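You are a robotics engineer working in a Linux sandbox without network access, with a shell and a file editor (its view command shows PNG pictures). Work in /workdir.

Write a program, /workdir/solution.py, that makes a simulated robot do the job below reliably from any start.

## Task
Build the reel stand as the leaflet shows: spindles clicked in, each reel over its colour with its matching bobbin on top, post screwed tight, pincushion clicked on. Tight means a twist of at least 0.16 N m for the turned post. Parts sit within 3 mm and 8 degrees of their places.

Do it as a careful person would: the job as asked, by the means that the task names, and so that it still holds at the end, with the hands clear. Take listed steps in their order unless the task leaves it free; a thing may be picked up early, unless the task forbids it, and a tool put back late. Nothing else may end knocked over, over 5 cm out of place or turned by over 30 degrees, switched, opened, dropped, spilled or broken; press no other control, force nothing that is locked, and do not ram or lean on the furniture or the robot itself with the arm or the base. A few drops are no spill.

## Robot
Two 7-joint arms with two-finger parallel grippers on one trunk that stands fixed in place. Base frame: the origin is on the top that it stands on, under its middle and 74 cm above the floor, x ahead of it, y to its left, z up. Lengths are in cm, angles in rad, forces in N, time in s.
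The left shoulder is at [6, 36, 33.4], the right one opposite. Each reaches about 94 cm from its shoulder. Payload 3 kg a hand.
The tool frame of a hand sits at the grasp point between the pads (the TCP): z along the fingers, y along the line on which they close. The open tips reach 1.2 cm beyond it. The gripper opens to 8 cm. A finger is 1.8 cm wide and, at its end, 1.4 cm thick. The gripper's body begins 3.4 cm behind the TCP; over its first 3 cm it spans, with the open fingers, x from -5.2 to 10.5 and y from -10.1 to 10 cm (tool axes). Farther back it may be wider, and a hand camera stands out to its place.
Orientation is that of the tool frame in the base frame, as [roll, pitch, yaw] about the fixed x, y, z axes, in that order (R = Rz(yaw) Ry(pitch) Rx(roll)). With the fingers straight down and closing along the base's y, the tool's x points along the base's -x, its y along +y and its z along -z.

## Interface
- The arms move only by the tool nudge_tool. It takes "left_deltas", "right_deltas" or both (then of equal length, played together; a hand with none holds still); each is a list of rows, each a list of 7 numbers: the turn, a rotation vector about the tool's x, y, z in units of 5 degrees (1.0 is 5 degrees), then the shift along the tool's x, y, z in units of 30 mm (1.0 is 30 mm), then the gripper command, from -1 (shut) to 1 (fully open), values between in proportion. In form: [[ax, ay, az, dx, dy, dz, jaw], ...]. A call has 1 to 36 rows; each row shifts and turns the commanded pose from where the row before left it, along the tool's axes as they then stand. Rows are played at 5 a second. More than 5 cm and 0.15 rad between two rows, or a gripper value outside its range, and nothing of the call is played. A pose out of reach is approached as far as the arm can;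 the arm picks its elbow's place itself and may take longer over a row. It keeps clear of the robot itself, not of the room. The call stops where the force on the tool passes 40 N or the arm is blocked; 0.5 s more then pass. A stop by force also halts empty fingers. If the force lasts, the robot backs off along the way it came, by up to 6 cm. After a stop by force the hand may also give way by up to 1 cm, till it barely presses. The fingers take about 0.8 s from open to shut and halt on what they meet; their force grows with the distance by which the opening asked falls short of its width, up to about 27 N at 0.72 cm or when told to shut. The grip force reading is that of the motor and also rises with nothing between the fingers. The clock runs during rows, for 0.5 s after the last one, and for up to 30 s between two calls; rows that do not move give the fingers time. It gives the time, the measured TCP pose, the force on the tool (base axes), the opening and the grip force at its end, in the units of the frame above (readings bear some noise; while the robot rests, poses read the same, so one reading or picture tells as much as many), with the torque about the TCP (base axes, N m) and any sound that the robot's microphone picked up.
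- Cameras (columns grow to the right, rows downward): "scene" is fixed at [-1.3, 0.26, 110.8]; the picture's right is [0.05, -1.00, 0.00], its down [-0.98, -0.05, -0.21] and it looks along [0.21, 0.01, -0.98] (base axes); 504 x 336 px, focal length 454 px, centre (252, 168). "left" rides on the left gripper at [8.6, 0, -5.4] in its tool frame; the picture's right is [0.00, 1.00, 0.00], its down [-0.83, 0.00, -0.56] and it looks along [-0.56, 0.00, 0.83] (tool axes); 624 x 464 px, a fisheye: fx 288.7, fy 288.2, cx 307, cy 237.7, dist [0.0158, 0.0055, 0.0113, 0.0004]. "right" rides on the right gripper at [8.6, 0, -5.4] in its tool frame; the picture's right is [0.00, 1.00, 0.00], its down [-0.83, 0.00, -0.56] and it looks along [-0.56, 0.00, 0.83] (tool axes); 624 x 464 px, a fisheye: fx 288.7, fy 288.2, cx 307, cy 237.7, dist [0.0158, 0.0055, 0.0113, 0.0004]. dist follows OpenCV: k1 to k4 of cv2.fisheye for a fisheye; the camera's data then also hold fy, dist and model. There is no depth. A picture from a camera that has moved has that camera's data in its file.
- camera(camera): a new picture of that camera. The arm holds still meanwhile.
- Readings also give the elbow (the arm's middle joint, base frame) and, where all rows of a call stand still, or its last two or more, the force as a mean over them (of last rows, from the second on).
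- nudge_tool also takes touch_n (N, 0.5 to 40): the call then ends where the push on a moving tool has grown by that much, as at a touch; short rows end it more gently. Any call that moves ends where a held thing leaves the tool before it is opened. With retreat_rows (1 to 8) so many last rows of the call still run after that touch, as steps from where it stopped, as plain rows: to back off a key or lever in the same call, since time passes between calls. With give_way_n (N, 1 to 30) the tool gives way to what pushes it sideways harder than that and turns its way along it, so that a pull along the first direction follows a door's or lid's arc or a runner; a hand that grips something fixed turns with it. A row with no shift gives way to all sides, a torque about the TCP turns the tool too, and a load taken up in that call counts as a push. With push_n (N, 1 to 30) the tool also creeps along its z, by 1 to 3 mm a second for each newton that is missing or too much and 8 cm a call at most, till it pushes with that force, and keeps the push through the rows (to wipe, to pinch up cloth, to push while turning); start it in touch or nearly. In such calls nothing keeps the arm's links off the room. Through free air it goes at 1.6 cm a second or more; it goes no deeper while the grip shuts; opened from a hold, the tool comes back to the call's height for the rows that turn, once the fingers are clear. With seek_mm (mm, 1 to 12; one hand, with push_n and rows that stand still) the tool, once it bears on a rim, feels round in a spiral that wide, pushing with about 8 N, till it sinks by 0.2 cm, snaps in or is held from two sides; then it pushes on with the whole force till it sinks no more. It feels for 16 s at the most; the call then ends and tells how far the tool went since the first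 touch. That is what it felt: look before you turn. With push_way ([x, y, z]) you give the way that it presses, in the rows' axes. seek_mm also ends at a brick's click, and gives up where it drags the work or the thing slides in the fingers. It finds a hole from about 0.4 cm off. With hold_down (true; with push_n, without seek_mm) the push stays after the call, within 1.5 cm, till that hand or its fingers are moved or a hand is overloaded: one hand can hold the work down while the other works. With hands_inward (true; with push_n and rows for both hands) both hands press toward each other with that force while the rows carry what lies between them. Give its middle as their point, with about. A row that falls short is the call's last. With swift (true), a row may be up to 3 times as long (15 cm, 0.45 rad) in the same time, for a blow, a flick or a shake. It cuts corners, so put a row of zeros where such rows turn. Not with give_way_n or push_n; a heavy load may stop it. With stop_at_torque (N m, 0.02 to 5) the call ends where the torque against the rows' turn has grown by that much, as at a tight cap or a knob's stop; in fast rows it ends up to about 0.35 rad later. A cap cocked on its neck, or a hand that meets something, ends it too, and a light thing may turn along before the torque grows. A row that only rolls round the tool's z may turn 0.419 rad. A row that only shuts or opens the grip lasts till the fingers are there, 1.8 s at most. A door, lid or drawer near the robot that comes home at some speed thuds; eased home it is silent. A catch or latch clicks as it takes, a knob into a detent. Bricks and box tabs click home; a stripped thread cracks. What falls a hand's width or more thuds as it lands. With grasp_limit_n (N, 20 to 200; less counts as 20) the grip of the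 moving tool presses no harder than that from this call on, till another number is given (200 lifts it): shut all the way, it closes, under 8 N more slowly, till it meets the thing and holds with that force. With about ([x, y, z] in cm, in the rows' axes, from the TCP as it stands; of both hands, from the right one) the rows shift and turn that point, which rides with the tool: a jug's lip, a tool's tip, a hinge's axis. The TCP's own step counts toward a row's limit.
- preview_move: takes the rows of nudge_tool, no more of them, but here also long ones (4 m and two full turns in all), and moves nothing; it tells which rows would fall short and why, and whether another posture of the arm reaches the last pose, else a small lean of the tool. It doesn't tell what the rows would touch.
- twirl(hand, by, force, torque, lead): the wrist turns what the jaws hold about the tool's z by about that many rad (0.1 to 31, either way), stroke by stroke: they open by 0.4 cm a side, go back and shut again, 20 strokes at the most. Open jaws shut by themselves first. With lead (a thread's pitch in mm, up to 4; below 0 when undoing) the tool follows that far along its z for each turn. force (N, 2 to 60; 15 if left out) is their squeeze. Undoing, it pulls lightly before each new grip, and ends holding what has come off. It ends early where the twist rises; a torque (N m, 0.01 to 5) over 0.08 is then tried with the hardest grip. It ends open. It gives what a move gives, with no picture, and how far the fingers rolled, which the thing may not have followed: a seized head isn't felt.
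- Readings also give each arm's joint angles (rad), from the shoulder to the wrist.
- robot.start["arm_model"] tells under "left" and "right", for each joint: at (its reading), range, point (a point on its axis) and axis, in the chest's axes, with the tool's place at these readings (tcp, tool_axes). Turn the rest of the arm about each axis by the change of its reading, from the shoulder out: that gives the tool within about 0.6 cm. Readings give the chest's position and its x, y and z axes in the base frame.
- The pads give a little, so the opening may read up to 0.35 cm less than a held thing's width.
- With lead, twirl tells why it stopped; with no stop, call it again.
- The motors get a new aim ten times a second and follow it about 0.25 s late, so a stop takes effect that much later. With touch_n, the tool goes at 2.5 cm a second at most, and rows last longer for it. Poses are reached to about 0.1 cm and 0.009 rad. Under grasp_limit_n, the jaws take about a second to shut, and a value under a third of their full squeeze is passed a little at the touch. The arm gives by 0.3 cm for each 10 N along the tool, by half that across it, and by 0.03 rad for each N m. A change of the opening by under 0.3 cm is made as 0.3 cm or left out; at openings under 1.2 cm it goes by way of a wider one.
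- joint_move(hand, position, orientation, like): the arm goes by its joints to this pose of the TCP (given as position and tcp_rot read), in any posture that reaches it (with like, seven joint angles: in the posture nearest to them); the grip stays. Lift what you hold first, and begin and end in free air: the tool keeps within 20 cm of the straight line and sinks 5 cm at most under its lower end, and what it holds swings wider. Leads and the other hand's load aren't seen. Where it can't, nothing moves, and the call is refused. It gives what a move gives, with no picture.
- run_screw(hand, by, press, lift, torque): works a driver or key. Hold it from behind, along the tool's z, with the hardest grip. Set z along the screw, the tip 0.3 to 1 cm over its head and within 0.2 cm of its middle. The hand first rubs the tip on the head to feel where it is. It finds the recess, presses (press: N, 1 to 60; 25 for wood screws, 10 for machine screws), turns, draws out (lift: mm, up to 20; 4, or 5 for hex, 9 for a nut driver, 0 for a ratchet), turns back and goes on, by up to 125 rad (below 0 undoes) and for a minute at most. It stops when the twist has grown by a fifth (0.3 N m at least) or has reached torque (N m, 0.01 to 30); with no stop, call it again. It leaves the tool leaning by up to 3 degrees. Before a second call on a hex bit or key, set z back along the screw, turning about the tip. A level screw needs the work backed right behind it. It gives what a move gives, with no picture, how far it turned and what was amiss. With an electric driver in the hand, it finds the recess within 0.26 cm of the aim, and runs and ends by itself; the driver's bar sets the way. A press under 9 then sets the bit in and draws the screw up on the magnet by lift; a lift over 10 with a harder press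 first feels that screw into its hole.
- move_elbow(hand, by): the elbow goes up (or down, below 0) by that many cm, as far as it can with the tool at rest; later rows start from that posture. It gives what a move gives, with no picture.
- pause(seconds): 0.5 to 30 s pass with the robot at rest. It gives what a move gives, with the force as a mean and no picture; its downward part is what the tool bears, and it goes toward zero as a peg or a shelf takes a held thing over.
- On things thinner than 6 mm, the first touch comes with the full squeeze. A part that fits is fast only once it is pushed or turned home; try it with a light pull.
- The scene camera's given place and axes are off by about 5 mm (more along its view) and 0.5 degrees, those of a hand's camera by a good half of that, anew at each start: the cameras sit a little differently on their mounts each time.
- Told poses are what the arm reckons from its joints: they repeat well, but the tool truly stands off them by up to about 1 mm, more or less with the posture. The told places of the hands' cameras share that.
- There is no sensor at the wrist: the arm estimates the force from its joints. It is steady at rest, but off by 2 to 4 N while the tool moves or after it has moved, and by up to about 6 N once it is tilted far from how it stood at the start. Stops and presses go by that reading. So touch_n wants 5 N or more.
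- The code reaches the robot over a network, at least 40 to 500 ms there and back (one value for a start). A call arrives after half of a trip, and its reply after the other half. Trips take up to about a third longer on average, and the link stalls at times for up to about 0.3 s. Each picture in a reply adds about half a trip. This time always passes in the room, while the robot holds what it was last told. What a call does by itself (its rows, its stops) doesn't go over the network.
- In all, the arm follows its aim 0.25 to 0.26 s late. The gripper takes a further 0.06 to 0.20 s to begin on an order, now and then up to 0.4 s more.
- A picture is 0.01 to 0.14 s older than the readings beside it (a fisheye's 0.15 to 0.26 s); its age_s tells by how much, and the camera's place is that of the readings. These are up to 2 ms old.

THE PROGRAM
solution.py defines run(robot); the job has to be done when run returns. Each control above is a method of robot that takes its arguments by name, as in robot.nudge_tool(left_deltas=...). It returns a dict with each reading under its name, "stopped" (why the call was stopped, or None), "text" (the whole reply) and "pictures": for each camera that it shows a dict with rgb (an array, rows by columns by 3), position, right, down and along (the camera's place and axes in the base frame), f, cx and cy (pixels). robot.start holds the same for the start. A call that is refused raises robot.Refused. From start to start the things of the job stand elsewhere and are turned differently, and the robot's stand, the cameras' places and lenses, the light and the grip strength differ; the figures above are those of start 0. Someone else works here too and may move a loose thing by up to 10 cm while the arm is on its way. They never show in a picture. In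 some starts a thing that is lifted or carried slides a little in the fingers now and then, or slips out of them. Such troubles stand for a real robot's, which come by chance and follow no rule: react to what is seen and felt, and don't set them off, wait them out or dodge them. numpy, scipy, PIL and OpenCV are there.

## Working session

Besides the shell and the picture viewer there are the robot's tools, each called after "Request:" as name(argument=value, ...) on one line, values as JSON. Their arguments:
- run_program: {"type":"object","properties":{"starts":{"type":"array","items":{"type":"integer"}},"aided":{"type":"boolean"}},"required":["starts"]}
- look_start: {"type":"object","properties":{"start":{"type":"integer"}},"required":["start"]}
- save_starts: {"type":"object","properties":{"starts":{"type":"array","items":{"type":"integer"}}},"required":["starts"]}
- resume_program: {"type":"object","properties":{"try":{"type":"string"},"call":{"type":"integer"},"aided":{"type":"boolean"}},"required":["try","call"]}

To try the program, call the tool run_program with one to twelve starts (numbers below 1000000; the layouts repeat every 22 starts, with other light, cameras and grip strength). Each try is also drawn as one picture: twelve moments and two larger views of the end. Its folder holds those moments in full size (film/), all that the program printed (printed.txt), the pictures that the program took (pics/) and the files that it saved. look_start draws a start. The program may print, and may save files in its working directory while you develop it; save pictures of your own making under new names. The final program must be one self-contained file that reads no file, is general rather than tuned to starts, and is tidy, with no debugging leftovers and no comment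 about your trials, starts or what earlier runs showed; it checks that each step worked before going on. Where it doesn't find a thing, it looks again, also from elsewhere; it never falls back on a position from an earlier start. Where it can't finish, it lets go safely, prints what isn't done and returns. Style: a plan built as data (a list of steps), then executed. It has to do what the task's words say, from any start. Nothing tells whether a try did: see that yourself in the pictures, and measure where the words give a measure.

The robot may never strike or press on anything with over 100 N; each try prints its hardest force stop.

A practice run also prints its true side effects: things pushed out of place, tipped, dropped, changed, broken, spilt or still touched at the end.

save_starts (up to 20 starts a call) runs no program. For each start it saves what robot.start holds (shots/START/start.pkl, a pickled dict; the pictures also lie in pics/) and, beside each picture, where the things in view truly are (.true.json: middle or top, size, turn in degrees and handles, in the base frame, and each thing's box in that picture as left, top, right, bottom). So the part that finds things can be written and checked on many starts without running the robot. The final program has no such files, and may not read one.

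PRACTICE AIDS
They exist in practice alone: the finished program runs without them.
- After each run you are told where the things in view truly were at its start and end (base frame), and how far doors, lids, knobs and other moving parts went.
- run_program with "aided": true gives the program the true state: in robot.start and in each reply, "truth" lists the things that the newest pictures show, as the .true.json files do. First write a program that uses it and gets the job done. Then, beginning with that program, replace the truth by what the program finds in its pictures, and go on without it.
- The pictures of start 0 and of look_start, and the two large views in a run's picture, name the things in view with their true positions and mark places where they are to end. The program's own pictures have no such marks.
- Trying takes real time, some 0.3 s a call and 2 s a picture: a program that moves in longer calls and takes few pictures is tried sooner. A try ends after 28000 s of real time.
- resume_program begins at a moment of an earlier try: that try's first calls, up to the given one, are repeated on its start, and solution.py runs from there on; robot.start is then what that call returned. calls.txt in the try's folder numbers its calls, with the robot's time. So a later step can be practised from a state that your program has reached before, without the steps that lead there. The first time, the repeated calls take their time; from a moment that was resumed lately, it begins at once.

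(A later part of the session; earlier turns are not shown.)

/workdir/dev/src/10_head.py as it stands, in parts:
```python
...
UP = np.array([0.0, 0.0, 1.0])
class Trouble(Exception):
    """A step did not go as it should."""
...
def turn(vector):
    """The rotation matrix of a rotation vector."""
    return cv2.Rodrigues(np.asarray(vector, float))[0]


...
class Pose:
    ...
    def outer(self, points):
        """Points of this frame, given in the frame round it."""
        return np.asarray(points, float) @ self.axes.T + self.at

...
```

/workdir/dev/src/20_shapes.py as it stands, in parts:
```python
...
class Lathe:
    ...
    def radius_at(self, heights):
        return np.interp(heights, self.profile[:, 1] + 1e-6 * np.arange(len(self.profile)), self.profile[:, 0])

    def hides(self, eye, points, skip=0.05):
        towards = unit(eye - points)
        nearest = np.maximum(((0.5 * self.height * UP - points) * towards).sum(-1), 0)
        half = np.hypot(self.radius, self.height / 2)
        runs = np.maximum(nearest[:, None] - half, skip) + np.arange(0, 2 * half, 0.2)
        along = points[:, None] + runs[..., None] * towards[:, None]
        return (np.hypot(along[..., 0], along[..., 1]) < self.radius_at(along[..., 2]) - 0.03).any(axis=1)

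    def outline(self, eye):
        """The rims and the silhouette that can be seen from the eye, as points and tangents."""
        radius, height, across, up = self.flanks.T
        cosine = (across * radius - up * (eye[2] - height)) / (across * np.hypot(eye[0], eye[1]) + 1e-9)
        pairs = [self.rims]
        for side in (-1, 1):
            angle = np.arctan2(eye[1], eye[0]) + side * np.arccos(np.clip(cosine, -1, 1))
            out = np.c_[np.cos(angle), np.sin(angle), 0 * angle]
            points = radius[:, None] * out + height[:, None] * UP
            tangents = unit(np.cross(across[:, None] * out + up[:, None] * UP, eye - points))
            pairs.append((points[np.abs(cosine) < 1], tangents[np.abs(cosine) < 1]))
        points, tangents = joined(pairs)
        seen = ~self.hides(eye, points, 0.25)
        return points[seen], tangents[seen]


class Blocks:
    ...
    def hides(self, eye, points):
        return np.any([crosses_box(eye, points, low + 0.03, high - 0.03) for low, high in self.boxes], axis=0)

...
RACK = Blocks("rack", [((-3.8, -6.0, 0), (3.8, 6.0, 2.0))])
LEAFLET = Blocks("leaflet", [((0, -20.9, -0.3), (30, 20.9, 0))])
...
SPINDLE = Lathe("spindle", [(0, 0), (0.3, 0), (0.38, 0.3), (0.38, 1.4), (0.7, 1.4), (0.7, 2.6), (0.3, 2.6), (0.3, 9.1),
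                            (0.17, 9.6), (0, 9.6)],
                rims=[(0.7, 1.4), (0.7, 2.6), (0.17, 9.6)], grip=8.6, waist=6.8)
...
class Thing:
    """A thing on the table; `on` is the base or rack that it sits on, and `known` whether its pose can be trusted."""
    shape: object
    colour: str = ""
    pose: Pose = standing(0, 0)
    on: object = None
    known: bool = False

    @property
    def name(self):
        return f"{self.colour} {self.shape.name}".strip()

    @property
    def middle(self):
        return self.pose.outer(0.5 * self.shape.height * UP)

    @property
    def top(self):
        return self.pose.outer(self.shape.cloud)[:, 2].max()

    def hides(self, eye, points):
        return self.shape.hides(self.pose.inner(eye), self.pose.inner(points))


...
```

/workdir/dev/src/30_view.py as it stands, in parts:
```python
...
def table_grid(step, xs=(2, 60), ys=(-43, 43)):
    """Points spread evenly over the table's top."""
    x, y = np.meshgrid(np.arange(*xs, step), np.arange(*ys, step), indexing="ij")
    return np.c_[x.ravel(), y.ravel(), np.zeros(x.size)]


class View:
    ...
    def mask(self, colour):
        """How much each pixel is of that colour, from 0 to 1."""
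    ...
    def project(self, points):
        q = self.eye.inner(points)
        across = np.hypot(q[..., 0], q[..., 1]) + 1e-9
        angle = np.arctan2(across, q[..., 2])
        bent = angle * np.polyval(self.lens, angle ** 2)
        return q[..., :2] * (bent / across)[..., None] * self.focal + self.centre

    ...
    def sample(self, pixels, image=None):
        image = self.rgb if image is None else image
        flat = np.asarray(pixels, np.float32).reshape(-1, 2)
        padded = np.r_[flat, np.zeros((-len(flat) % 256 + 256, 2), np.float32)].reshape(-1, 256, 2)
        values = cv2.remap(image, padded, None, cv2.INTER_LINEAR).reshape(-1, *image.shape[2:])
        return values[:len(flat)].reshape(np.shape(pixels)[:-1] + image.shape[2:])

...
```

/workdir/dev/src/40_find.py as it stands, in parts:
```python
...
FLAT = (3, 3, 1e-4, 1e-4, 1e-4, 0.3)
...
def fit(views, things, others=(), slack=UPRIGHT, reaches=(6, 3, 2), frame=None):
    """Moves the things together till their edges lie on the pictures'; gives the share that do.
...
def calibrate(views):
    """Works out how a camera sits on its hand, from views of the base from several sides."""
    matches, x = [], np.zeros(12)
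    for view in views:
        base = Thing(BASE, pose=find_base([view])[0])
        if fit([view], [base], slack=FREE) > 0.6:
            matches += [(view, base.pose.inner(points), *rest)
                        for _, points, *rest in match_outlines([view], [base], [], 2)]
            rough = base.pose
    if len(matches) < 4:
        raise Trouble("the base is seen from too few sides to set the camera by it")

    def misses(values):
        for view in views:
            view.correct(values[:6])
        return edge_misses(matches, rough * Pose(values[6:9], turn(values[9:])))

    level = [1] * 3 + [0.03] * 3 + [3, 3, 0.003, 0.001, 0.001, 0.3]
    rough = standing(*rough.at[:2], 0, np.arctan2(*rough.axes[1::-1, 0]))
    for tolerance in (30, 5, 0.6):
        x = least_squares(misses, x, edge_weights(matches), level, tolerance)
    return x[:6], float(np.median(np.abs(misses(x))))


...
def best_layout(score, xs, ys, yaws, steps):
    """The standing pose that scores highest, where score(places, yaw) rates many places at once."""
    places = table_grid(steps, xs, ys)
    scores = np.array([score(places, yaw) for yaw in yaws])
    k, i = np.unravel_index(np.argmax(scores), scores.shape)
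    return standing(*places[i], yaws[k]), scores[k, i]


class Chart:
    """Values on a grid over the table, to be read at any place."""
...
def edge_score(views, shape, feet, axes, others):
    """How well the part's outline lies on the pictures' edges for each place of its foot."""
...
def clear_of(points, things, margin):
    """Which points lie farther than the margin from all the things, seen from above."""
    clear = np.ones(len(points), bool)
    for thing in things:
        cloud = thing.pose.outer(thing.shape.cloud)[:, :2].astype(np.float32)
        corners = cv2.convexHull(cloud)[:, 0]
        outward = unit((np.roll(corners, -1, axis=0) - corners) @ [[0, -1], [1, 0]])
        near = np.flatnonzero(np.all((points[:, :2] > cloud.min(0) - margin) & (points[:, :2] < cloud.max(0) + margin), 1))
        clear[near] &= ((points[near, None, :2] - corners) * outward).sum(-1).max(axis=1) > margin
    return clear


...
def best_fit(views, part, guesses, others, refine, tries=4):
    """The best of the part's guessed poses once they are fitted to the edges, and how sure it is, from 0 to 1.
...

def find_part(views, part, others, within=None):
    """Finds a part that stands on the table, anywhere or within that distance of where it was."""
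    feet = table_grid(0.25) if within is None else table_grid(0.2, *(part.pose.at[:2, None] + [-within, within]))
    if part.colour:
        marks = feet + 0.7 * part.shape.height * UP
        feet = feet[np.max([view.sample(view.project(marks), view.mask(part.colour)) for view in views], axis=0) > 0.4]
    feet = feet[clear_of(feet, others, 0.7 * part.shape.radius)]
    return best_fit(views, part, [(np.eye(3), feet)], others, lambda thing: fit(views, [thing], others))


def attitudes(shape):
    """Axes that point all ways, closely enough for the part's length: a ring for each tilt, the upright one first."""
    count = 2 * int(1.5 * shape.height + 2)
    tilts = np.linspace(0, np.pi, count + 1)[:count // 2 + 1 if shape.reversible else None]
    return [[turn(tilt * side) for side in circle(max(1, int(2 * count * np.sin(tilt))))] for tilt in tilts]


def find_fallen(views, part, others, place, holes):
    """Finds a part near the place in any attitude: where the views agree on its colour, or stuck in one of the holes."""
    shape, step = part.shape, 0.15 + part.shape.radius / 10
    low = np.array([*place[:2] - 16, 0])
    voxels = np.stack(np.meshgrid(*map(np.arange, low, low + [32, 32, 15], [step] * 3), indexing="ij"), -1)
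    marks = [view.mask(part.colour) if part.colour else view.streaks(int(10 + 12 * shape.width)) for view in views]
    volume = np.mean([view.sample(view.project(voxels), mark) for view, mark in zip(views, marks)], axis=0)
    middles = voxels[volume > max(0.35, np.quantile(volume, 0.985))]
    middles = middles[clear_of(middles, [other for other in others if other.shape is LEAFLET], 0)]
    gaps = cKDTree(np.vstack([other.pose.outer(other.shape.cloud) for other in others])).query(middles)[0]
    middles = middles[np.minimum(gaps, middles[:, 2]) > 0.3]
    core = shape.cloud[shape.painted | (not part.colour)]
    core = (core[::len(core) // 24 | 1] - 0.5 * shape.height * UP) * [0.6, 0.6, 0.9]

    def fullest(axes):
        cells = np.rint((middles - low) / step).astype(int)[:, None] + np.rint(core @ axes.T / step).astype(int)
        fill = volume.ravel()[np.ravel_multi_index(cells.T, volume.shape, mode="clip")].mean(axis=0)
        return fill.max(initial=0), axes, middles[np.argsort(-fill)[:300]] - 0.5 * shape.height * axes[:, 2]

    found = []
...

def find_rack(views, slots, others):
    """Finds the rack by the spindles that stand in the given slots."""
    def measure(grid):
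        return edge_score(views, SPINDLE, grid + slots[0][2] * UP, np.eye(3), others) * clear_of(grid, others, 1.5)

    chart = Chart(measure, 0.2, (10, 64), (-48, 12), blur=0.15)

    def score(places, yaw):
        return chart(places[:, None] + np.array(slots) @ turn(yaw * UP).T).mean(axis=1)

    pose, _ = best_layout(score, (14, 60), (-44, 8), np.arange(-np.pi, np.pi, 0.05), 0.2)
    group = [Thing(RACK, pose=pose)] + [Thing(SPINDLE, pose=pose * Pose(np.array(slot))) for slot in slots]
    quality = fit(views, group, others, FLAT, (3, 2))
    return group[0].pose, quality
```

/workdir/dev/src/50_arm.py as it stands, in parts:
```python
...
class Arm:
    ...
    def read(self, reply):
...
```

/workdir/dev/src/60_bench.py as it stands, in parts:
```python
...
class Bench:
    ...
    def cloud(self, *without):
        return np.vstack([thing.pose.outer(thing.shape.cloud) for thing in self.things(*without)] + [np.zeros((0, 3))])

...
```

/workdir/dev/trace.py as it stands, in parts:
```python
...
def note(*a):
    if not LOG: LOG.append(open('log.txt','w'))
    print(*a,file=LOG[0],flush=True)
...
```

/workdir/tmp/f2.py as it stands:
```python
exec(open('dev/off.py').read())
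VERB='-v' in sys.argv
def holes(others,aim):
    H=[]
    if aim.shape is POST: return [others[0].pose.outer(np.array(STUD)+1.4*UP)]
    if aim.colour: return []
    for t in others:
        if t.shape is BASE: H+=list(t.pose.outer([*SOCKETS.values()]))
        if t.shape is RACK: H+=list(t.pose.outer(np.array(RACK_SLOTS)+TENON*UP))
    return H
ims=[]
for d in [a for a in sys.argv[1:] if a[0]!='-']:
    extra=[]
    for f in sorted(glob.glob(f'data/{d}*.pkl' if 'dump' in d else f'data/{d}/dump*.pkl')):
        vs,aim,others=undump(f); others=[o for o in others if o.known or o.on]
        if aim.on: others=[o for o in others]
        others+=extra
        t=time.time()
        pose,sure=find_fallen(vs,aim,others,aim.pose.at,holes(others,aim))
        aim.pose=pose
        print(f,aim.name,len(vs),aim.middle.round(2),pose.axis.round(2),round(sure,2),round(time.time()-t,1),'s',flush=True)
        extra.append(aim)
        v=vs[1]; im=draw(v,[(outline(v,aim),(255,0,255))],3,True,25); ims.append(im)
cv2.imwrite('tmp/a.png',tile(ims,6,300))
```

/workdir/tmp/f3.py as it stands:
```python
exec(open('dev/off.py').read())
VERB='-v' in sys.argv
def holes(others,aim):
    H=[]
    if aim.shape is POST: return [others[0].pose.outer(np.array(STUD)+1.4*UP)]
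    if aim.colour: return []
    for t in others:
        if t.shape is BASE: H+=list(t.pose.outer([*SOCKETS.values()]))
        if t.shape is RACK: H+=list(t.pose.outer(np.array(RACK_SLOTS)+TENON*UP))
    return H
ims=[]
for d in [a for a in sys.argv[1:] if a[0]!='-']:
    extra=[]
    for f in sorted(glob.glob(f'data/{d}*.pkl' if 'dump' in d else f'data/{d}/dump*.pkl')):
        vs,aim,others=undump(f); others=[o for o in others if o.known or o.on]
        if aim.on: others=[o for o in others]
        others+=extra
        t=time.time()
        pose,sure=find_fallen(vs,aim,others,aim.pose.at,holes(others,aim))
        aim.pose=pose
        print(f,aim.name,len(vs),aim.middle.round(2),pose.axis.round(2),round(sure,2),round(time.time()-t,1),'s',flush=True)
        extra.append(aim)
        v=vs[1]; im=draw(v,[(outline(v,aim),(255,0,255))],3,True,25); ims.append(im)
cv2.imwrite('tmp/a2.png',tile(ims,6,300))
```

View /workdir/tmp/a.png

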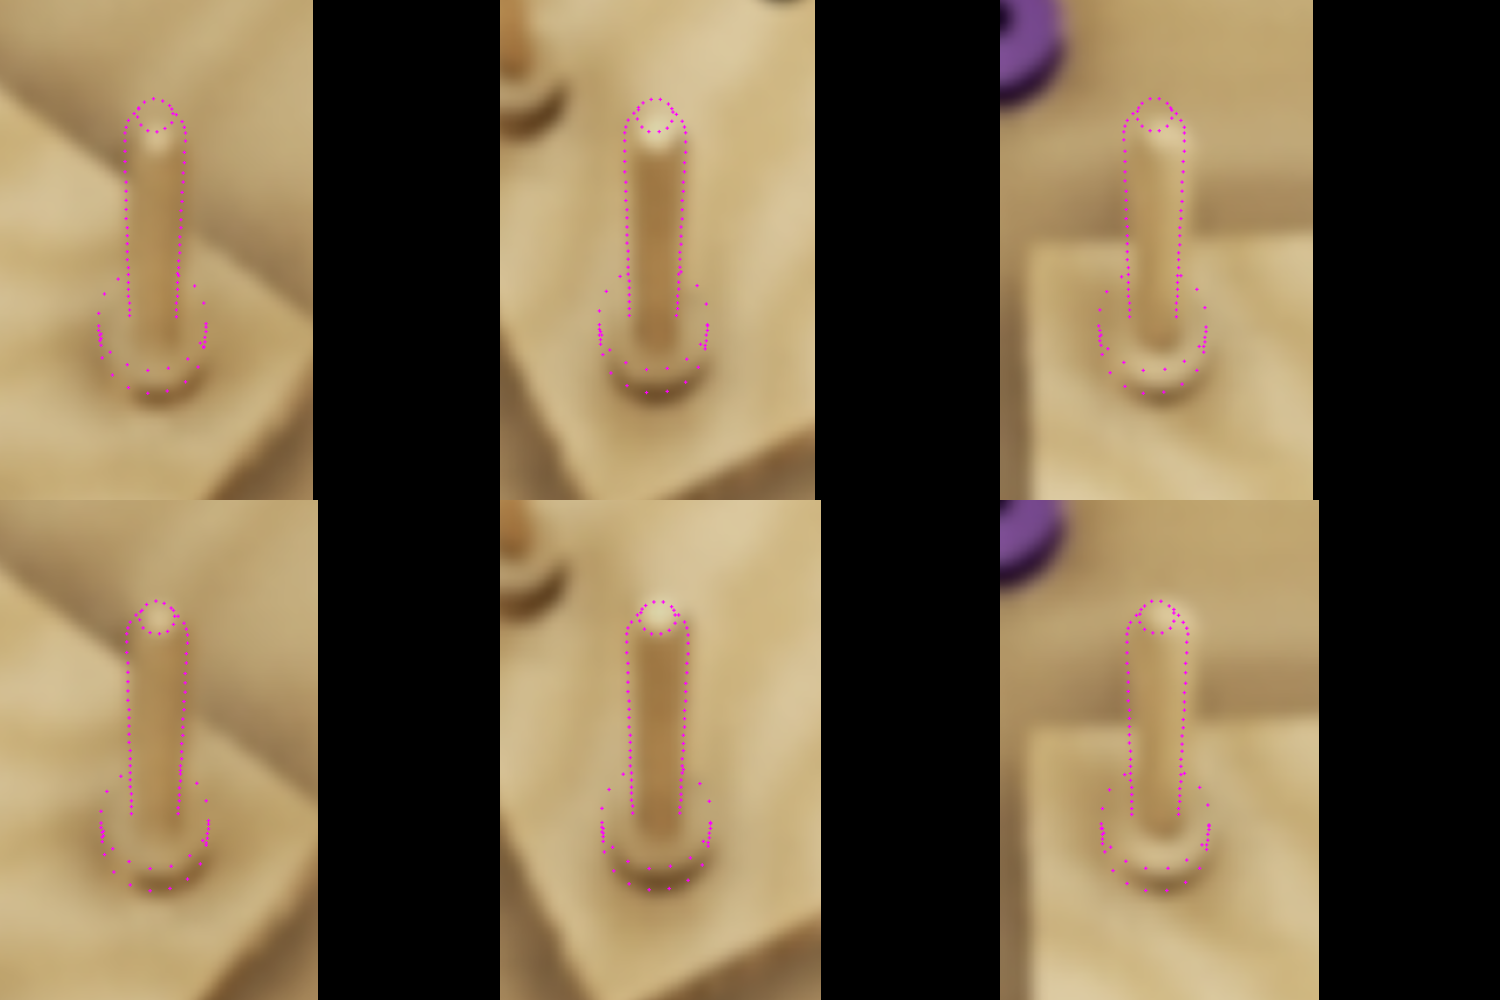

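```bash
cd /workdir && grep -h '^mount' data/r027/s45/log.txt data/r027/s49/log.txt data/r031/*/log.txt; grep -v '^   \[' data/r027/s45/log.txt | sed -n '20,62p' | cut -c1-130
```

```text
mount [-0.053  0.397 -0.61  -0.002  0.001 -0.001] 0.1611068273222108 5
mount [ 0.099  0.099  0.419 -0.005 -0.002  0.004] 0.545610719819405 5
mount [ 0.081 -0.13   0.924 -0.008 -0.004 -0.006] 0.15881816058648845 5
mount [ 0.221 -0.088  0.13   0.003  0.004 -0.002] 0.20653937737792427 5
mount [-0.03  -0.119 -0.318 -0.005  0.002 -0.002] 0.16959790576140527 5
mount [-0.05  -0.147 -0.091 -0.007 -0.     0.004] 0.1676692118795898 5
mount [-0.136 -0.41  -0.365 -0.002 -0.001  0.005] 0.19602139716624242 5
mount [ 0.065 -0.083 -0.399 -0.005 -0.     0.008] 0.1818330843069784 5
mount [-0.347  0.311  0.171 -0.009  0.006  0.006] 0.21531254474524436 5
mount [-0.276  0.013 -0.091  0.     0.001  0.004] 0.16045073927052061 5
mount [-0.093  0.082 -0.043 -0.003  0.002 -0.003] 0.21827341786845916 5
mount [ 0.098 -0.031  0.263 -0.002 -0.003  0.007] 0.20909316953547652 5
find purple bobbin 4 None [ 27.88 -28.95  -0.  ] [ 27.88 -28.95  -0.  ] 0.77
find pink bobbin 4 None [37.52 -7.61 -0.  ] [37.52 -7.61 -0.  ] 0.83
find rack 4 None [ 35.56 -22.25  -0.  ] [ 35.56 -22.25  -0.  ] 0.69
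find post 4 None [22.7  13.99 -0.  ] [22.7  13.99 -0.  ] 0.73
refit rack [ 0.06  0.05 -0.  ] 0.82
find pink bobbin 1 11.0 [37.   -7.94  0.  ] [-0.52 -0.33  0.  ] 0.32
take spindle left (0, 0, 0) -2.2 room 1.26 strain 0.58
refit rack [-0.01 -0.02 -0.  ] 0.86
find pink bobbin 1 11.0 [37.52 -7.61 -0.  ] [0. 0. 0.] 0.0
refit base [ 0.13  0.03 -0.01] 0.96
find post 1 11.0 [14.19 12.45  0.  ] [-8.52 -1.54  0.  ] 0.28
refit base [0.01 0.   0.02] 0.97
held [-0.084  0.014  8.71 ] [ 0.038 -0.032  0.015] [-0.005  0.001 -1.   ] 0.89
engaged at [0.06 0.04 0.39] (0, 0)
refit base [-0.01  0.   -0.02] 0.95
DONE spindle clicked into the pink socket [-0.01 -0.02 -0.07] 0.83
refit rack [ 0.01  0.02 -0.  ] 0.86
take spindle left (0, 0, 0) -2.2 room 1.31 strain 0.43
refit rack [-0.   -0.01 -0.  ] 0.87
find yellow bobbin 1 11.0 [ 31.62 -34.84   0.  ] [ 0.03  1.15 -0.  ] 0.41
find purple bobbin 1 11.0 [ 28.29 -28.24   0.  ] [0.4  0.71 0.  ] 0.46
refit base [ 0.01 -0.03  0.  ] 0.95
refit base [0.01 0.01 0.01] 0.97
held [0.008 0.014 8.6  ] [-0.063 -0.004  0.033] [ 0.001 -0.001 -1.   ] 0.88
engaged at [0.01 0.03 0.4 ] (0, 0)
refit base [-0.03 -0.    0.02] 0.95
DONE spindle clicked into the purple socket [-0.02 -0.02 -0.06] 0.89
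refit rack [-0.01 -0.03 -0.  ] 0.92
find yellow bobbin 1 11.0 [ 31.58 -35.99   0.  ] [0. 0. 0.] 0.0
find purple bobbin 1 11.0 [ 27.48 -28.69   0.  ] [-0.4   0.26  0.  ] 0.32
take spindle left (0, 0, 0) -2.2 room 1.35 strain 0.27
refit rack [ 0.03  0.01 -0.  ] 0.87
find yellow bobbin 1 11.0 [ 31.58 -35.99   0.  ] [0. 0. 0.] 0.0
find purple bobbin 1 11.0 [ 28.01 -28.01  -0.  ] [0.13 0.94 0.  ] 0.34
refit base [-0.01  0.02  0.  ] 0.91
find red reel 1 11.0 [28.56 23.93  0.  ] [0. 0. 0.] 0.0
find pink reel 1 11.0 [18.41 22.3   0.  ] [ 0.59 -1.27  0.  ] 0.47
refit base [0.03 0.02 0.01] 0.96
held [-0.131 -0.031  8.649] [-0.032  0.041  0.052] [ 0.002  0.001 -1.   ] 0.98
engaged at [0.01 0.03 0.42] (0, 0)
refit base [-0.02 -0.01 -0.01] 0.93
DONE spindle clicked into the blue socket [ 0.01  0.   -0.  ] 0.94
refit rack [-0.02 -0.05 -0.  ] 0.78
```

```bash
cd /workdir && python3 - <<'EOF'
p='dev/src/20_shapes.py'; s=open(p).read()
s=s.replace('''    def hides(self, eye, points, skip=0.05):
''','''    def hides(self, eye, points, skip=0.05, margin=0.1):
        """Which points the part, grown by the margin, hides from the eye; sight lines begin `skip` from them."""
''')
s=s.replace('''        return (np.hypot(along[..., 0], along[..., 1]) < self.radius_at(along[..., 2]) - 0.03).any(axis=1)''','''        radii = self.radius_at(along[..., 2])
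        return ((radii > 0) & (np.hypot(along[..., 0], along[..., 1]) < radii + margin)).any(axis=1)''')
s=s.replace("seen = ~self.hides(eye, points, 0.25)","seen = ~self.hides(eye, points, 0.25, -0.03)")
open(p,'w').write(s)
p='dev/src/40_find.py'; s=open(p).read()
a=s.index('    middles = voxels[volume >'); b=s.index('    core = shape.cloud[shape.painted')
s=s[:a]+'''    known = cKDTree(np.vstack([other.pose.outer(other.shape.cloud) for other in others]))
    volume[volume > 0.2] *= known.query(voxels[volume > 0.2], distance_upper_bound=0.3)[0] > 0.3
    middles = voxels[volume > max(0.35, np.quantile(volume, 0.985))]
    middles = middles[(middles[:, 2] > 0.3) & clear_of(middles, [other for other in others if other.shape is LEAFLET], 0)]
    holes = [hole for hole in holes if np.linalg.norm((hole - place)[:2]) < 12]
'''+s[b:]
open(p,'w').write(s)
EOF
sed 's#tmp/a.png#tmp/a2.png#' tmp/f2.py > tmp/f3.py
(timeout 570 python3 tmp/f2.py r031/s46 r031/s48 r027/s45/dump0 > tmp/o1.txt; cp tmp/a.png tmp/a1.png) &  timeout 570 python3 tmp/f3.py r031/s52 r031/s55 r027/s49/dump0 r027/s53/dump0; wait; cat tmp/o1.txt; python3 -c "
import cv2,numpy as np
cv2.imwrite('tmp/a.png',np.vstack([cv2.imread('tmp/a1.png'),cv2.imread('tmp/a2.png')]))"
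```

```text
data/r031/s52/dump0.pkl spindle 4 [37.91  3.92  0.51] [-0.62  0.77 -0.1 ] 0.82 19.2 s
data/r031/s52/dump1.pkl spindle 4 [29.32 -3.87  5.33] [ 0.24  0.97 -0.07] 0.87 20.7 s
data/r031/s52/dump2.pkl yellow reel 4 [25.99 -2.69  6.93] [-0.24  0.    0.97] 0.81 3.5 s
data/r031/s52/dump3.pkl red bobbin 4 [27.69 -7.22  3.5 ] [ 0.86 -0.27  0.44] 0.63 1.1 s
data/r031/s52/dump4.pkl yellow bobbin 4 [ 27.98 -33.9    0.56] [-0.  0.  1.] 0.9 0.8 s
data/r031/s52/dump5.pkl spindle 4 [ 34.6  -24.45   2.55] [-0.36 -0.93 -0.08] 0.82 19.4 s
data/r031/s52/dump6.pkl red pincushion 4 [42.03 31.52  2.35] [-0.  0.  1.] 0.86 5.2 s
data/r031/s52/dump7.pkl pink reel 2 [11.89 12.96  1.46] [-0.45 -0.89  0.02] 0.84 1.9 s
data/r031/s55/dump0.pkl spindle 4 [ 40.32 -12.86   0.6 ] [-0.17 -0.98 -0.07] 0.79 18.2 s
data/r031/s55/dump1.pkl spindle 4 [30.84 -8.5   3.  ] [ 0.99  0.13 -0.1 ] 0.85 20.0 s
data/r031/s55/dump2.pkl green reel 3 [9.04 4.98 1.52] [-0.73 -0.69  0.02] 0.87 2.7 s
data/r031/s55/dump3.pkl yellow reel 4 [29.62 -1.16  7.07] [0. 0. 1.] 0.86 3.4 s
data/r031/s55/dump4.pkl spindle 3 [ 38.65 -30.63   2.22] [ 0.82 -0.54 -0.19] 0.8 17.8 s
data/r031/s55/dump5.pkl post 4 [47.05 22.73  1.42] [ 0.37  0.93 -0.01] 0.82 7.8 s
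data/r031/s55/dump6.pkl red pincushion 4 [40.88 31.84  2.35] [ 0. -0.  1.] 0.89 5.4 s
data/r031/s55/dump7.pkl pink reel 4 [32.35 32.22  1.42] [ 0.85 -0.53  0.01] 0.84 3.9 s
data/r027/s49/dump0.pkl spindle 3 [ 35.   -22.6    5.35] [ 0. -0.  1.] 0.75 19.8 s
data/r027/s53/dump0.pkl green bobbin 3 [26.68 -9.37  0.53] [ 0. -0.  1.] 0.91 0.9 s
data/r031/s46/dump0.pkl spindle 4 [ 16.73 -12.11   0.55] [-0.46 -0.89 -0.08] 0.83 19.8 s
data/r031/s46/dump1.pkl spindle 4 [ 33.86 -16.36   2.13] [ 0.22 -0.88 -0.42] 0.84 20.3 s
data/r031/s46/dump2.pkl yellow reel 4 [32.23 -3.4   7.04] [0. 0. 1.] 0.9 3.3 s
data/r031/s46/dump3.pkl red bobbin 4 [34.97 -6.6   2.97] [-0. -0.  1.] 0.95 1.0 s
data/r031/s46/dump4.pkl yellow bobbin 4 [20.79  9.86  0.58] [-0. -0.  1.] 0.91 1.1 s
data/r031/s46/dump5.pkl spindle 4 [ 37.99 -24.47   2.49] [ 0.13  0.99 -0.08] 0.77 19.2 s
data/r031/s46/dump6.pkl post 4 [38.7  10.83  1.33] [ 0.14 -0.99  0.01] 0.81 7.9 s
data/r031/s46/dump7.pkl red pincushion 4 [36.47 32.71  2.28] [ 0. -0.  1.] 0.82 5.4 s
data/r031/s46/dump8.pkl pink reel 3 [ 22.35 -17.16   2.23] [-0.  0.  1.] 0.88 3.6 s
data/r031/s48/dump0.pkl spindle 4 [22.73 -0.62  0.58] [ 0.89 -0.45 -0.09] 0.81 19.4 s
data/r031/s48/dump1.pkl spindle 4 [29.25 -4.71  2.93] [-0.9   0.41 -0.11] 0.88 20.7 s
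data/r031/s48/dump2.pkl green reel 4 [27.37 16.77  1.35] [ 0.64 -0.77  0.08] 0.84 3.4 s
data/r031/s48/dump3.pkl red bobbin 4 [35.81 -6.51  3.01] [-0. -0.  1.] 0.92 1.0 s
data/r031/s48/dump4.pkl yellow bobbin 4 [ 29.67 -35.97   0.6 ] [-0.  0.  1.] 0.91 0.8 s
data/r031/s48/dump5.pkl post 4 [37.21 18.59  3.47] [-0. -0.  1.] 0.83 8.0 s
data/r027/s45/dump0.pkl spindle 3 [ 33.64 -26.48   4.84] [0. 0. 1.] 0.63 18.4 s
```

View /workdir/tmp/a.png

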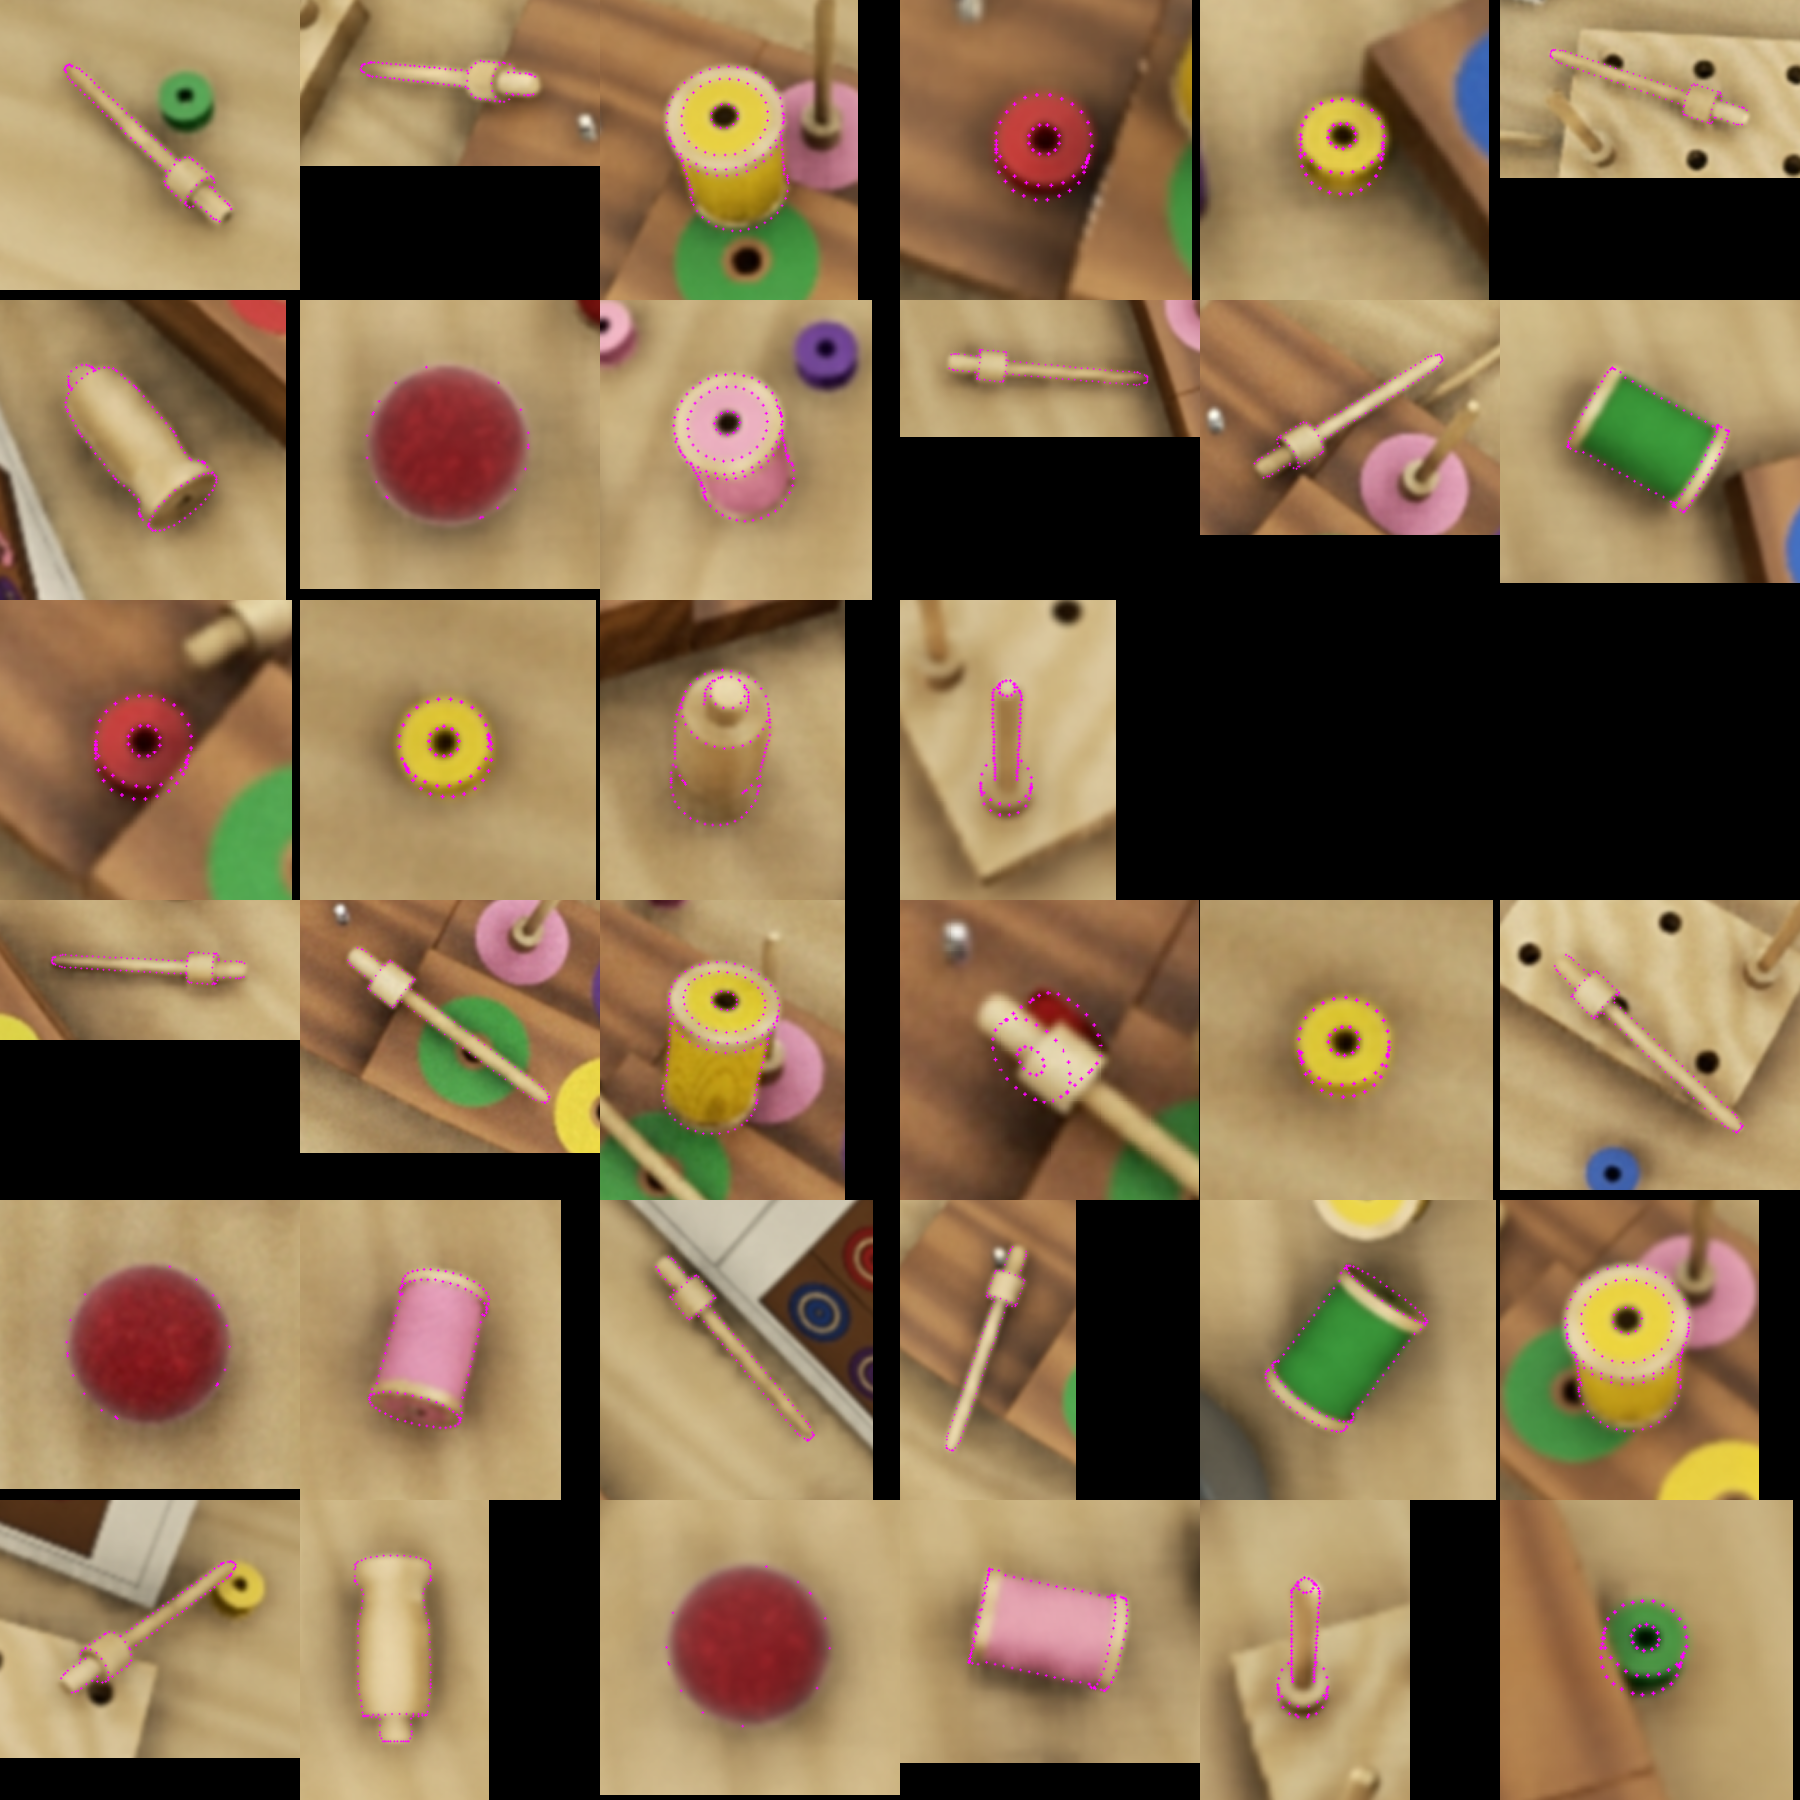

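```bash
cd /workdir && sed -e 's#extra.append(aim)#extra.append(aim); c=replace(aim); p2,s2=find_fallen(vs,c,others+[aim],place,holes(others,aim)); c.pose=p2; print("      FALSE",c.middle.round(2),p2.axis.round(2),round(s2,2),flush=True)#' -e 's#t=time.time()$#t=time.time(); place=aim.pose.at#' tmp/f2.py > tmp/f3.py
(timeout 570 python3 tmp/f3.py r031/s46 r031/s48 r027/s45/dump0 > tmp/o1.txt) &  timeout 570 python3 tmp/f3.py r031/s52 r031/s55 r027/s49/dump0 r027/s53/dump0 > tmp/o2.txt; wait; cat tmp/o1.txt tmp/o2.txt | awk '/FALSE/{print n, $0} !/FALSE/{n=$1" "$2" "$3}' | sed 's#data/##'
```

```text
r031/s46/dump0.pkl spindle 4       FALSE [ 27.19 -10.46   2.43] [ 0.21 -0.98  0.03] 0.69
r031/s46/dump1.pkl spindle 4       FALSE [ 33.82 -16.37   0.68] [ 0.19 -0.83 -0.52] 0.63
r031/s46/dump2.pkl yellow reel       FALSE [32.88  4.18  6.49] [ 0.29  0.95 -0.09] 0.42
r031/s46/dump3.pkl red bobbin       FALSE [35.04 -6.56  3.85] [0.3  0.15 0.94] 0.67
r031/s46/dump4.pkl yellow bobbin       FALSE [20.78  9.88  1.72] [-0.  0.  1.] 0.68
r031/s46/dump5.pkl spindle 4       FALSE [ 34.08 -17.     3.28] [ 0.24 -0.96 -0.18] 0.68
r031/s46/dump6.pkl post 4       FALSE [38.8  11.68  2.56] [-0.04  0.85  0.52] 0.51
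r031/s46/dump7.pkl red pincushion       FALSE [36.89 32.86  4.68] [0. 0. 1.] 0.42
r031/s46/dump8.pkl pink reel       FALSE [27.31 -3.76  3.6 ] [-0.66  0.75 -0.06] 0.48
r031/s48/dump0.pkl spindle 4       FALSE [22.93 -0.58  1.08] [ 0.86 -0.47 -0.19] 0.65
r031/s48/dump1.pkl spindle 4       FALSE [26.1  -3.17  2.95] [-0.9   0.44  0.01] 0.64
r031/s48/dump2.pkl green reel       FALSE [27.4  17.08  2.96] [ 0.65 -0.71  0.26] 0.56
r031/s48/dump3.pkl red bobbin       FALSE [35.8  -6.52  3.69] [0.59 0.35 0.73] 0.66
r031/s48/dump4.pkl yellow bobbin       FALSE [ 29.65 -35.95   1.25] [ 0.72 -0.52  0.46] 0.62
r031/s48/dump5.pkl post 4       FALSE [45.03  7.02  0.26] [-0.01 -1.    0.07] 0.42
r027/s45/dump0.pkl spindle 3       FALSE [ 26.42 -12.38   2.9 ] [-0.02 -0.99  0.13] 0.62
r031/s52/dump0.pkl spindle 4       FALSE [ 40.37 -16.31   4.87] [-0.39  0.42  0.82] 0.49
r031/s52/dump1.pkl spindle 4       FALSE [24.    3.4   5.78] [-0.05 -0.19  0.98] 0.56
r031/s52/dump2.pkl yellow reel       FALSE [30.54  3.23  6.08] [ 0.66 -0.03  0.75] 0.45
r031/s52/dump3.pkl red bobbin       FALSE [30.24  6.44  7.75] [0.27 0.85 0.44] 0.36
r031/s52/dump4.pkl yellow bobbin       FALSE [ 27.85 -33.73   1.4 ] [ 0.62 -0.77 -0.16] 0.62
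r031/s52/dump5.pkl spindle 4       FALSE [ 34.47 -24.49   3.2 ] [-0.32 -0.91 -0.25] 0.69
r031/s52/dump6.pkl red pincushion       FALSE [42.34 32.06  4.58] [-0.69 -0.68  0.24] 0.39
r031/s52/dump7.pkl pink reel       FALSE [11.88 13.49  3.12] [ 0.5  -0.86  0.12] 0.55
r031/s55/dump0.pkl spindle 4       FALSE [ 29.87 -22.48   2.92] [0.07 0.1  0.99] 0.53
r031/s55/dump1.pkl spindle 4       FALSE [ 40.27 -12.58   1.19] [-0.11 -0.97 -0.22] 0.71
r031/s55/dump2.pkl green reel       FALSE [8.78 5.77 2.97] [ 0.11  0.99 -0.02] 0.48
r031/s55/dump3.pkl yellow reel       FALSE [31.42  3.64  6.47] [0.31 0.95 0.02] 0.43
r031/s55/dump4.pkl spindle 3       FALSE [ 40.06 -12.97   1.23] [-0.09 -0.96 -0.27] 0.66
r031/s55/dump5.pkl post 4       FALSE [47.45 22.61  2.97] [ 0.44  0.9  -0.01] 0.48
r031/s55/dump6.pkl red pincushion       FALSE [39.81 32.13  4.51] [0. 0. 1.] 0.35
r031/s55/dump7.pkl pink reel       FALSE [32.19 32.55  3.  ] [-0.11  0.85  0.52] 0.47
r027/s49/dump0.pkl spindle 3       FALSE [ 33.26 -27.11   2.24] [-0.05 -0.98 -0.19] 0.56
r027/s53/dump0.pkl green bobbin       FALSE [26.82 -9.16  1.29] [-0.52 -0.85  0.08] 0.63
```

```bash
cd /workdir && cp -r dev/src dev/src_r031 && python3 - <<'EOF'
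p='dev/src/20_shapes.py'; s=open(p).read()
s=s.replace('''    """A thing on the table; `on` is the base or rack that it sits on, and `known` whether its pose can be trusted."""
''','''    """A thing on the table.

    `on` is the base or rack that it sits in, `known` tells whether its pose can be trusted,
    and `placed` whether it has been seen at its final place.
    """
''')
s=s.replace("    known: bool = False\n","    known: bool = False\n    placed: bool = False\n")
s=s.replace('''    @property
    def top(self):
        return self.pose.outer(self.shape.cloud)[:, 2].max()
''','''    @property
    def cloud(self):
        return self.pose.outer(self.shape.cloud)

    @property
    def top(self):
        return self.cloud[:, 2].max()
''')
open(p,'w').write(s)

p='dev/src/40_find.py'; s=open(p).read()
s=s.replace("cloud = thing.pose.outer(thing.shape.cloud)[:, :2].astype(np.float32)","cloud = thing.cloud[:, :2].astype(np.float32)")
s=s.replace("np.vstack([other.pose.outer(other.shape.cloud) for other in others])","np.vstack([other.cloud for other in others])")
s=s.replace('''    return x[:6], float(np.median(np.abs(misses(x))))
''','''    miss = np.median(np.abs(misses(x)))
    note('mount', x[:6], miss, len(matches))
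    if miss > 0.35:
        raise Trouble("the views of the base do not agree with each other")
    return x[:6]
''')
a=s.index('def find_part'); b=s.index('def attitudes')
s=s[:a]+'''def find_standing(views, part, others, within=None):
    """Finds a part that stands on the table, anywhere or within that distance of where it was."""
    feet = table_grid(0.25) if within is None else table_grid(0.2, *(part.pose.at[:2, None] + [-within, within]))
    if part.colour:
        marks = feet + 0.7 * part.shape.height * UP
        feet = feet[np.max([view.sample(view.project(marks), view.mask(part.colour)) for view in views], axis=0) > 0.4]
    feet = feet[clear_of(feet, others, 0.7 * part.shape.radius)]
    return best_fit(views, part, [(np.eye(3), feet)], others, lambda thing: fit(views, [thing], others))


def find_again(view, part, others):
    """Finds a part close to where it was, and lying or standing as it did."""
    guesses = [(part.pose.axes, part.pose.at + table_grid(0.1, (-span, span), (-span, span))) for span in (0.2, 1.6)]
    return max((best_fit([view], part, [guess], others, lambda thing: fit([view], [thing], others, FLAT), 2)
                for guess in guesses), key=lambda found: found[1])


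'''+s[b:]
a=s.index('def find_rack')
s=s[:a]+'''def find_rack(views, slots, others):
    """Finds the rack by its outline and by the spindles that stand in the given slots."""
    def measure(grid):
        return edge_score(views, SPINDLE, grid + slots[0][2] * UP, np.eye(3), others) * clear_of(grid, others, 1.5)

    chart = Chart(measure, 0.2, (10, 64), (-48, 12), blur=0.15)

    def score(places, yaw):
        scores = chart(places[:, None] + np.array(slots) @ turn(yaw * UP).T).mean(axis=1)
        best = np.argsort(-scores)[:20]
        scores[best] += edge_score(views, RACK, places[best], turn(yaw * UP), others) / len(slots)
        return scores

    pose, _ = best_layout(score, (14, 60), (-44, 8), np.arange(-np.pi, np.pi, 0.05), 0.2)
    group = [Thing(RACK, pose=pose)] + [Thing(SPINDLE, pose=pose * Pose(np.array(slot))) for slot in slots]
    quality = fit(views, group, others, FLAT, (3, 2))
    return group[0].pose, quality


'''
open(p,'w').write(s)
EOF
ls data/r027/s47/pics | head -3; grep -n '^find .* 1 2.0' data/r027/*/log.txt | awk '$NF<0.62' | cut -c1-140 | head -50
```

```text
000_left.json
000_left.png
000_right.json
data/r027/s45/log.txt:167:find spindle 1 2.0 [ 31.3  -22.94  -0.  ] [-0.22  1.81  0.  ] 0.35
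data/r027/s45/log.txt:176:find spindle 1 2.0 [42.62 -6.09  0.  ] [0.11 1.84 0.  ] 0.29
data/r027/s45/log.txt:195:find spindle 1 2.0 [ 31.14 -23.64  -0.  ] [-0.49 -1.77  0.  ] 0.23
data/r027/s45/log.txt:205:find spindle 1 2.0 [35.57 15.49  0.  ] [1.77 1.54 0.  ] 0.25
data/r027/s45/log.txt:215:find spindle 1 2.0 [42.39 -0.07  0.  ] [-0.17  1.35  0.  ] 0.31
data/r027/s45/log.txt:226:find spindle 1 2.0 [ 33.23 -35.73   0.  ] [-0.29 -0.4   0.  ] 0.24
data/r027/s45/log.txt:236:find spindle 1 2.0 [ 31.31 -24.36   0.  ] [0.42 0.39 0.  ] 0.34
data/r027/s46/log.txt:319:find green bobbin 1 2.0 [ 14.84 -10.92  -0.  ] [0. 0. 0.] 0.0
data/r027/s46/log.txt:589:find post 1 2.0 [34.51 21.25 -0.  ] [ 0.05  0.   -0.  ] 0.59
data/r027/s46/log.txt:680:find red pincushion 1 2.0 [35.33 31.47 -0.  ] [0.04 0.03 0.  ] 0.61
data/r027/s47/log.txt:228:find green reel 1 2.0 [19.99 30.36 -0.  ] [ 0.3  -0.13 -0.  ] 0.5
data/r027/s47/log.txt:435:find red bobbin 1 2.0 [ 28.21 -33.34  -0.  ] [ 0.44  0.69 -0.  ] 0.42
data/r027/s48/log.txt:455:find purple reel 1 2.0 [20.67 11.14 -0.  ] [0. 0. 0.] 0.0
data/r027/s48/log.txt:664:find red pincushion 1 2.0 [49.09 21.18 -0.  ] [ 0.03  0.15 -0.  ] 0.6
data/r027/s49/log.txt:67:find spindle 1 2.0 [30.89 16.5   0.  ] [1.05 0.62 0.  ] 0.34
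data/r027/s51/log.txt:239:find green reel 1 2.0 [21.92 35.98 -0.  ] [0. 0. 0.] 0.0
data/r027/s52/log.txt:404:find red bobbin 1 2.0 [ 12.01 -24.14  -0.  ] [ 0.13  0.83 -0.  ] 0.6
data/r027/s53/log.txt:489:find purple reel 1 2.0 [33.88 17.97  0.  ] [-0.25 -0.24  0.  ] 0.56
data/r027/s54/log.txt:251:find green reel 1 2.0 [17.58  8.17  0.  ] [-0.21  0.27  0.  ] 0.54
data/r027/s54/log.txt:328:find green bobbin 1 2.0 [13.76 -7.08 -0.  ] [0. 0. 0.] 0.0
data/r027/s54/log.txt:584:find post 1 2.0 [38.8  22.71 -0.  ] [-0.05  0.   -0.  ] 0.5
data/r027/s54/log.txt:588:find post 1 2.0 [38.81 22.71 -0.  ] [ 0.01  0.   -0.  ] 0.51
data/r027/s54/log.txt:599:find post 1 2.0 [38.8  22.71 -0.  ] [-0.05  0.02 -0.  ] 0.51
data/r027/s54/log.txt:610:find post 1 2.0 [38.82 22.72 -0.  ] [-0.06 -0.02  0.  ] 0.53
data/r027/s55/log.txt:666:find post 1 2.0 [40.99 20.48 -0.  ] [ 0.   -0.03 -0.  ] 0.59
data/r027/s55/log.txt:753:find red pincushion 1 2.0 [36.76 27.16 -0.  ] [ 0.17  0.14 -0.  ] 0.61
data/r027/s55/log.txt:756:find red pincushion 1 2.0 [36.96 26.92  0.  ] [ 0.2  -0.23  0.  ] 0.49
data/r027/s55/log.txt:767:find red pincushion 1 2.0 [36.61 27.12 -0.  ] [-0.04  0.01 -0.  ] 0.58
```

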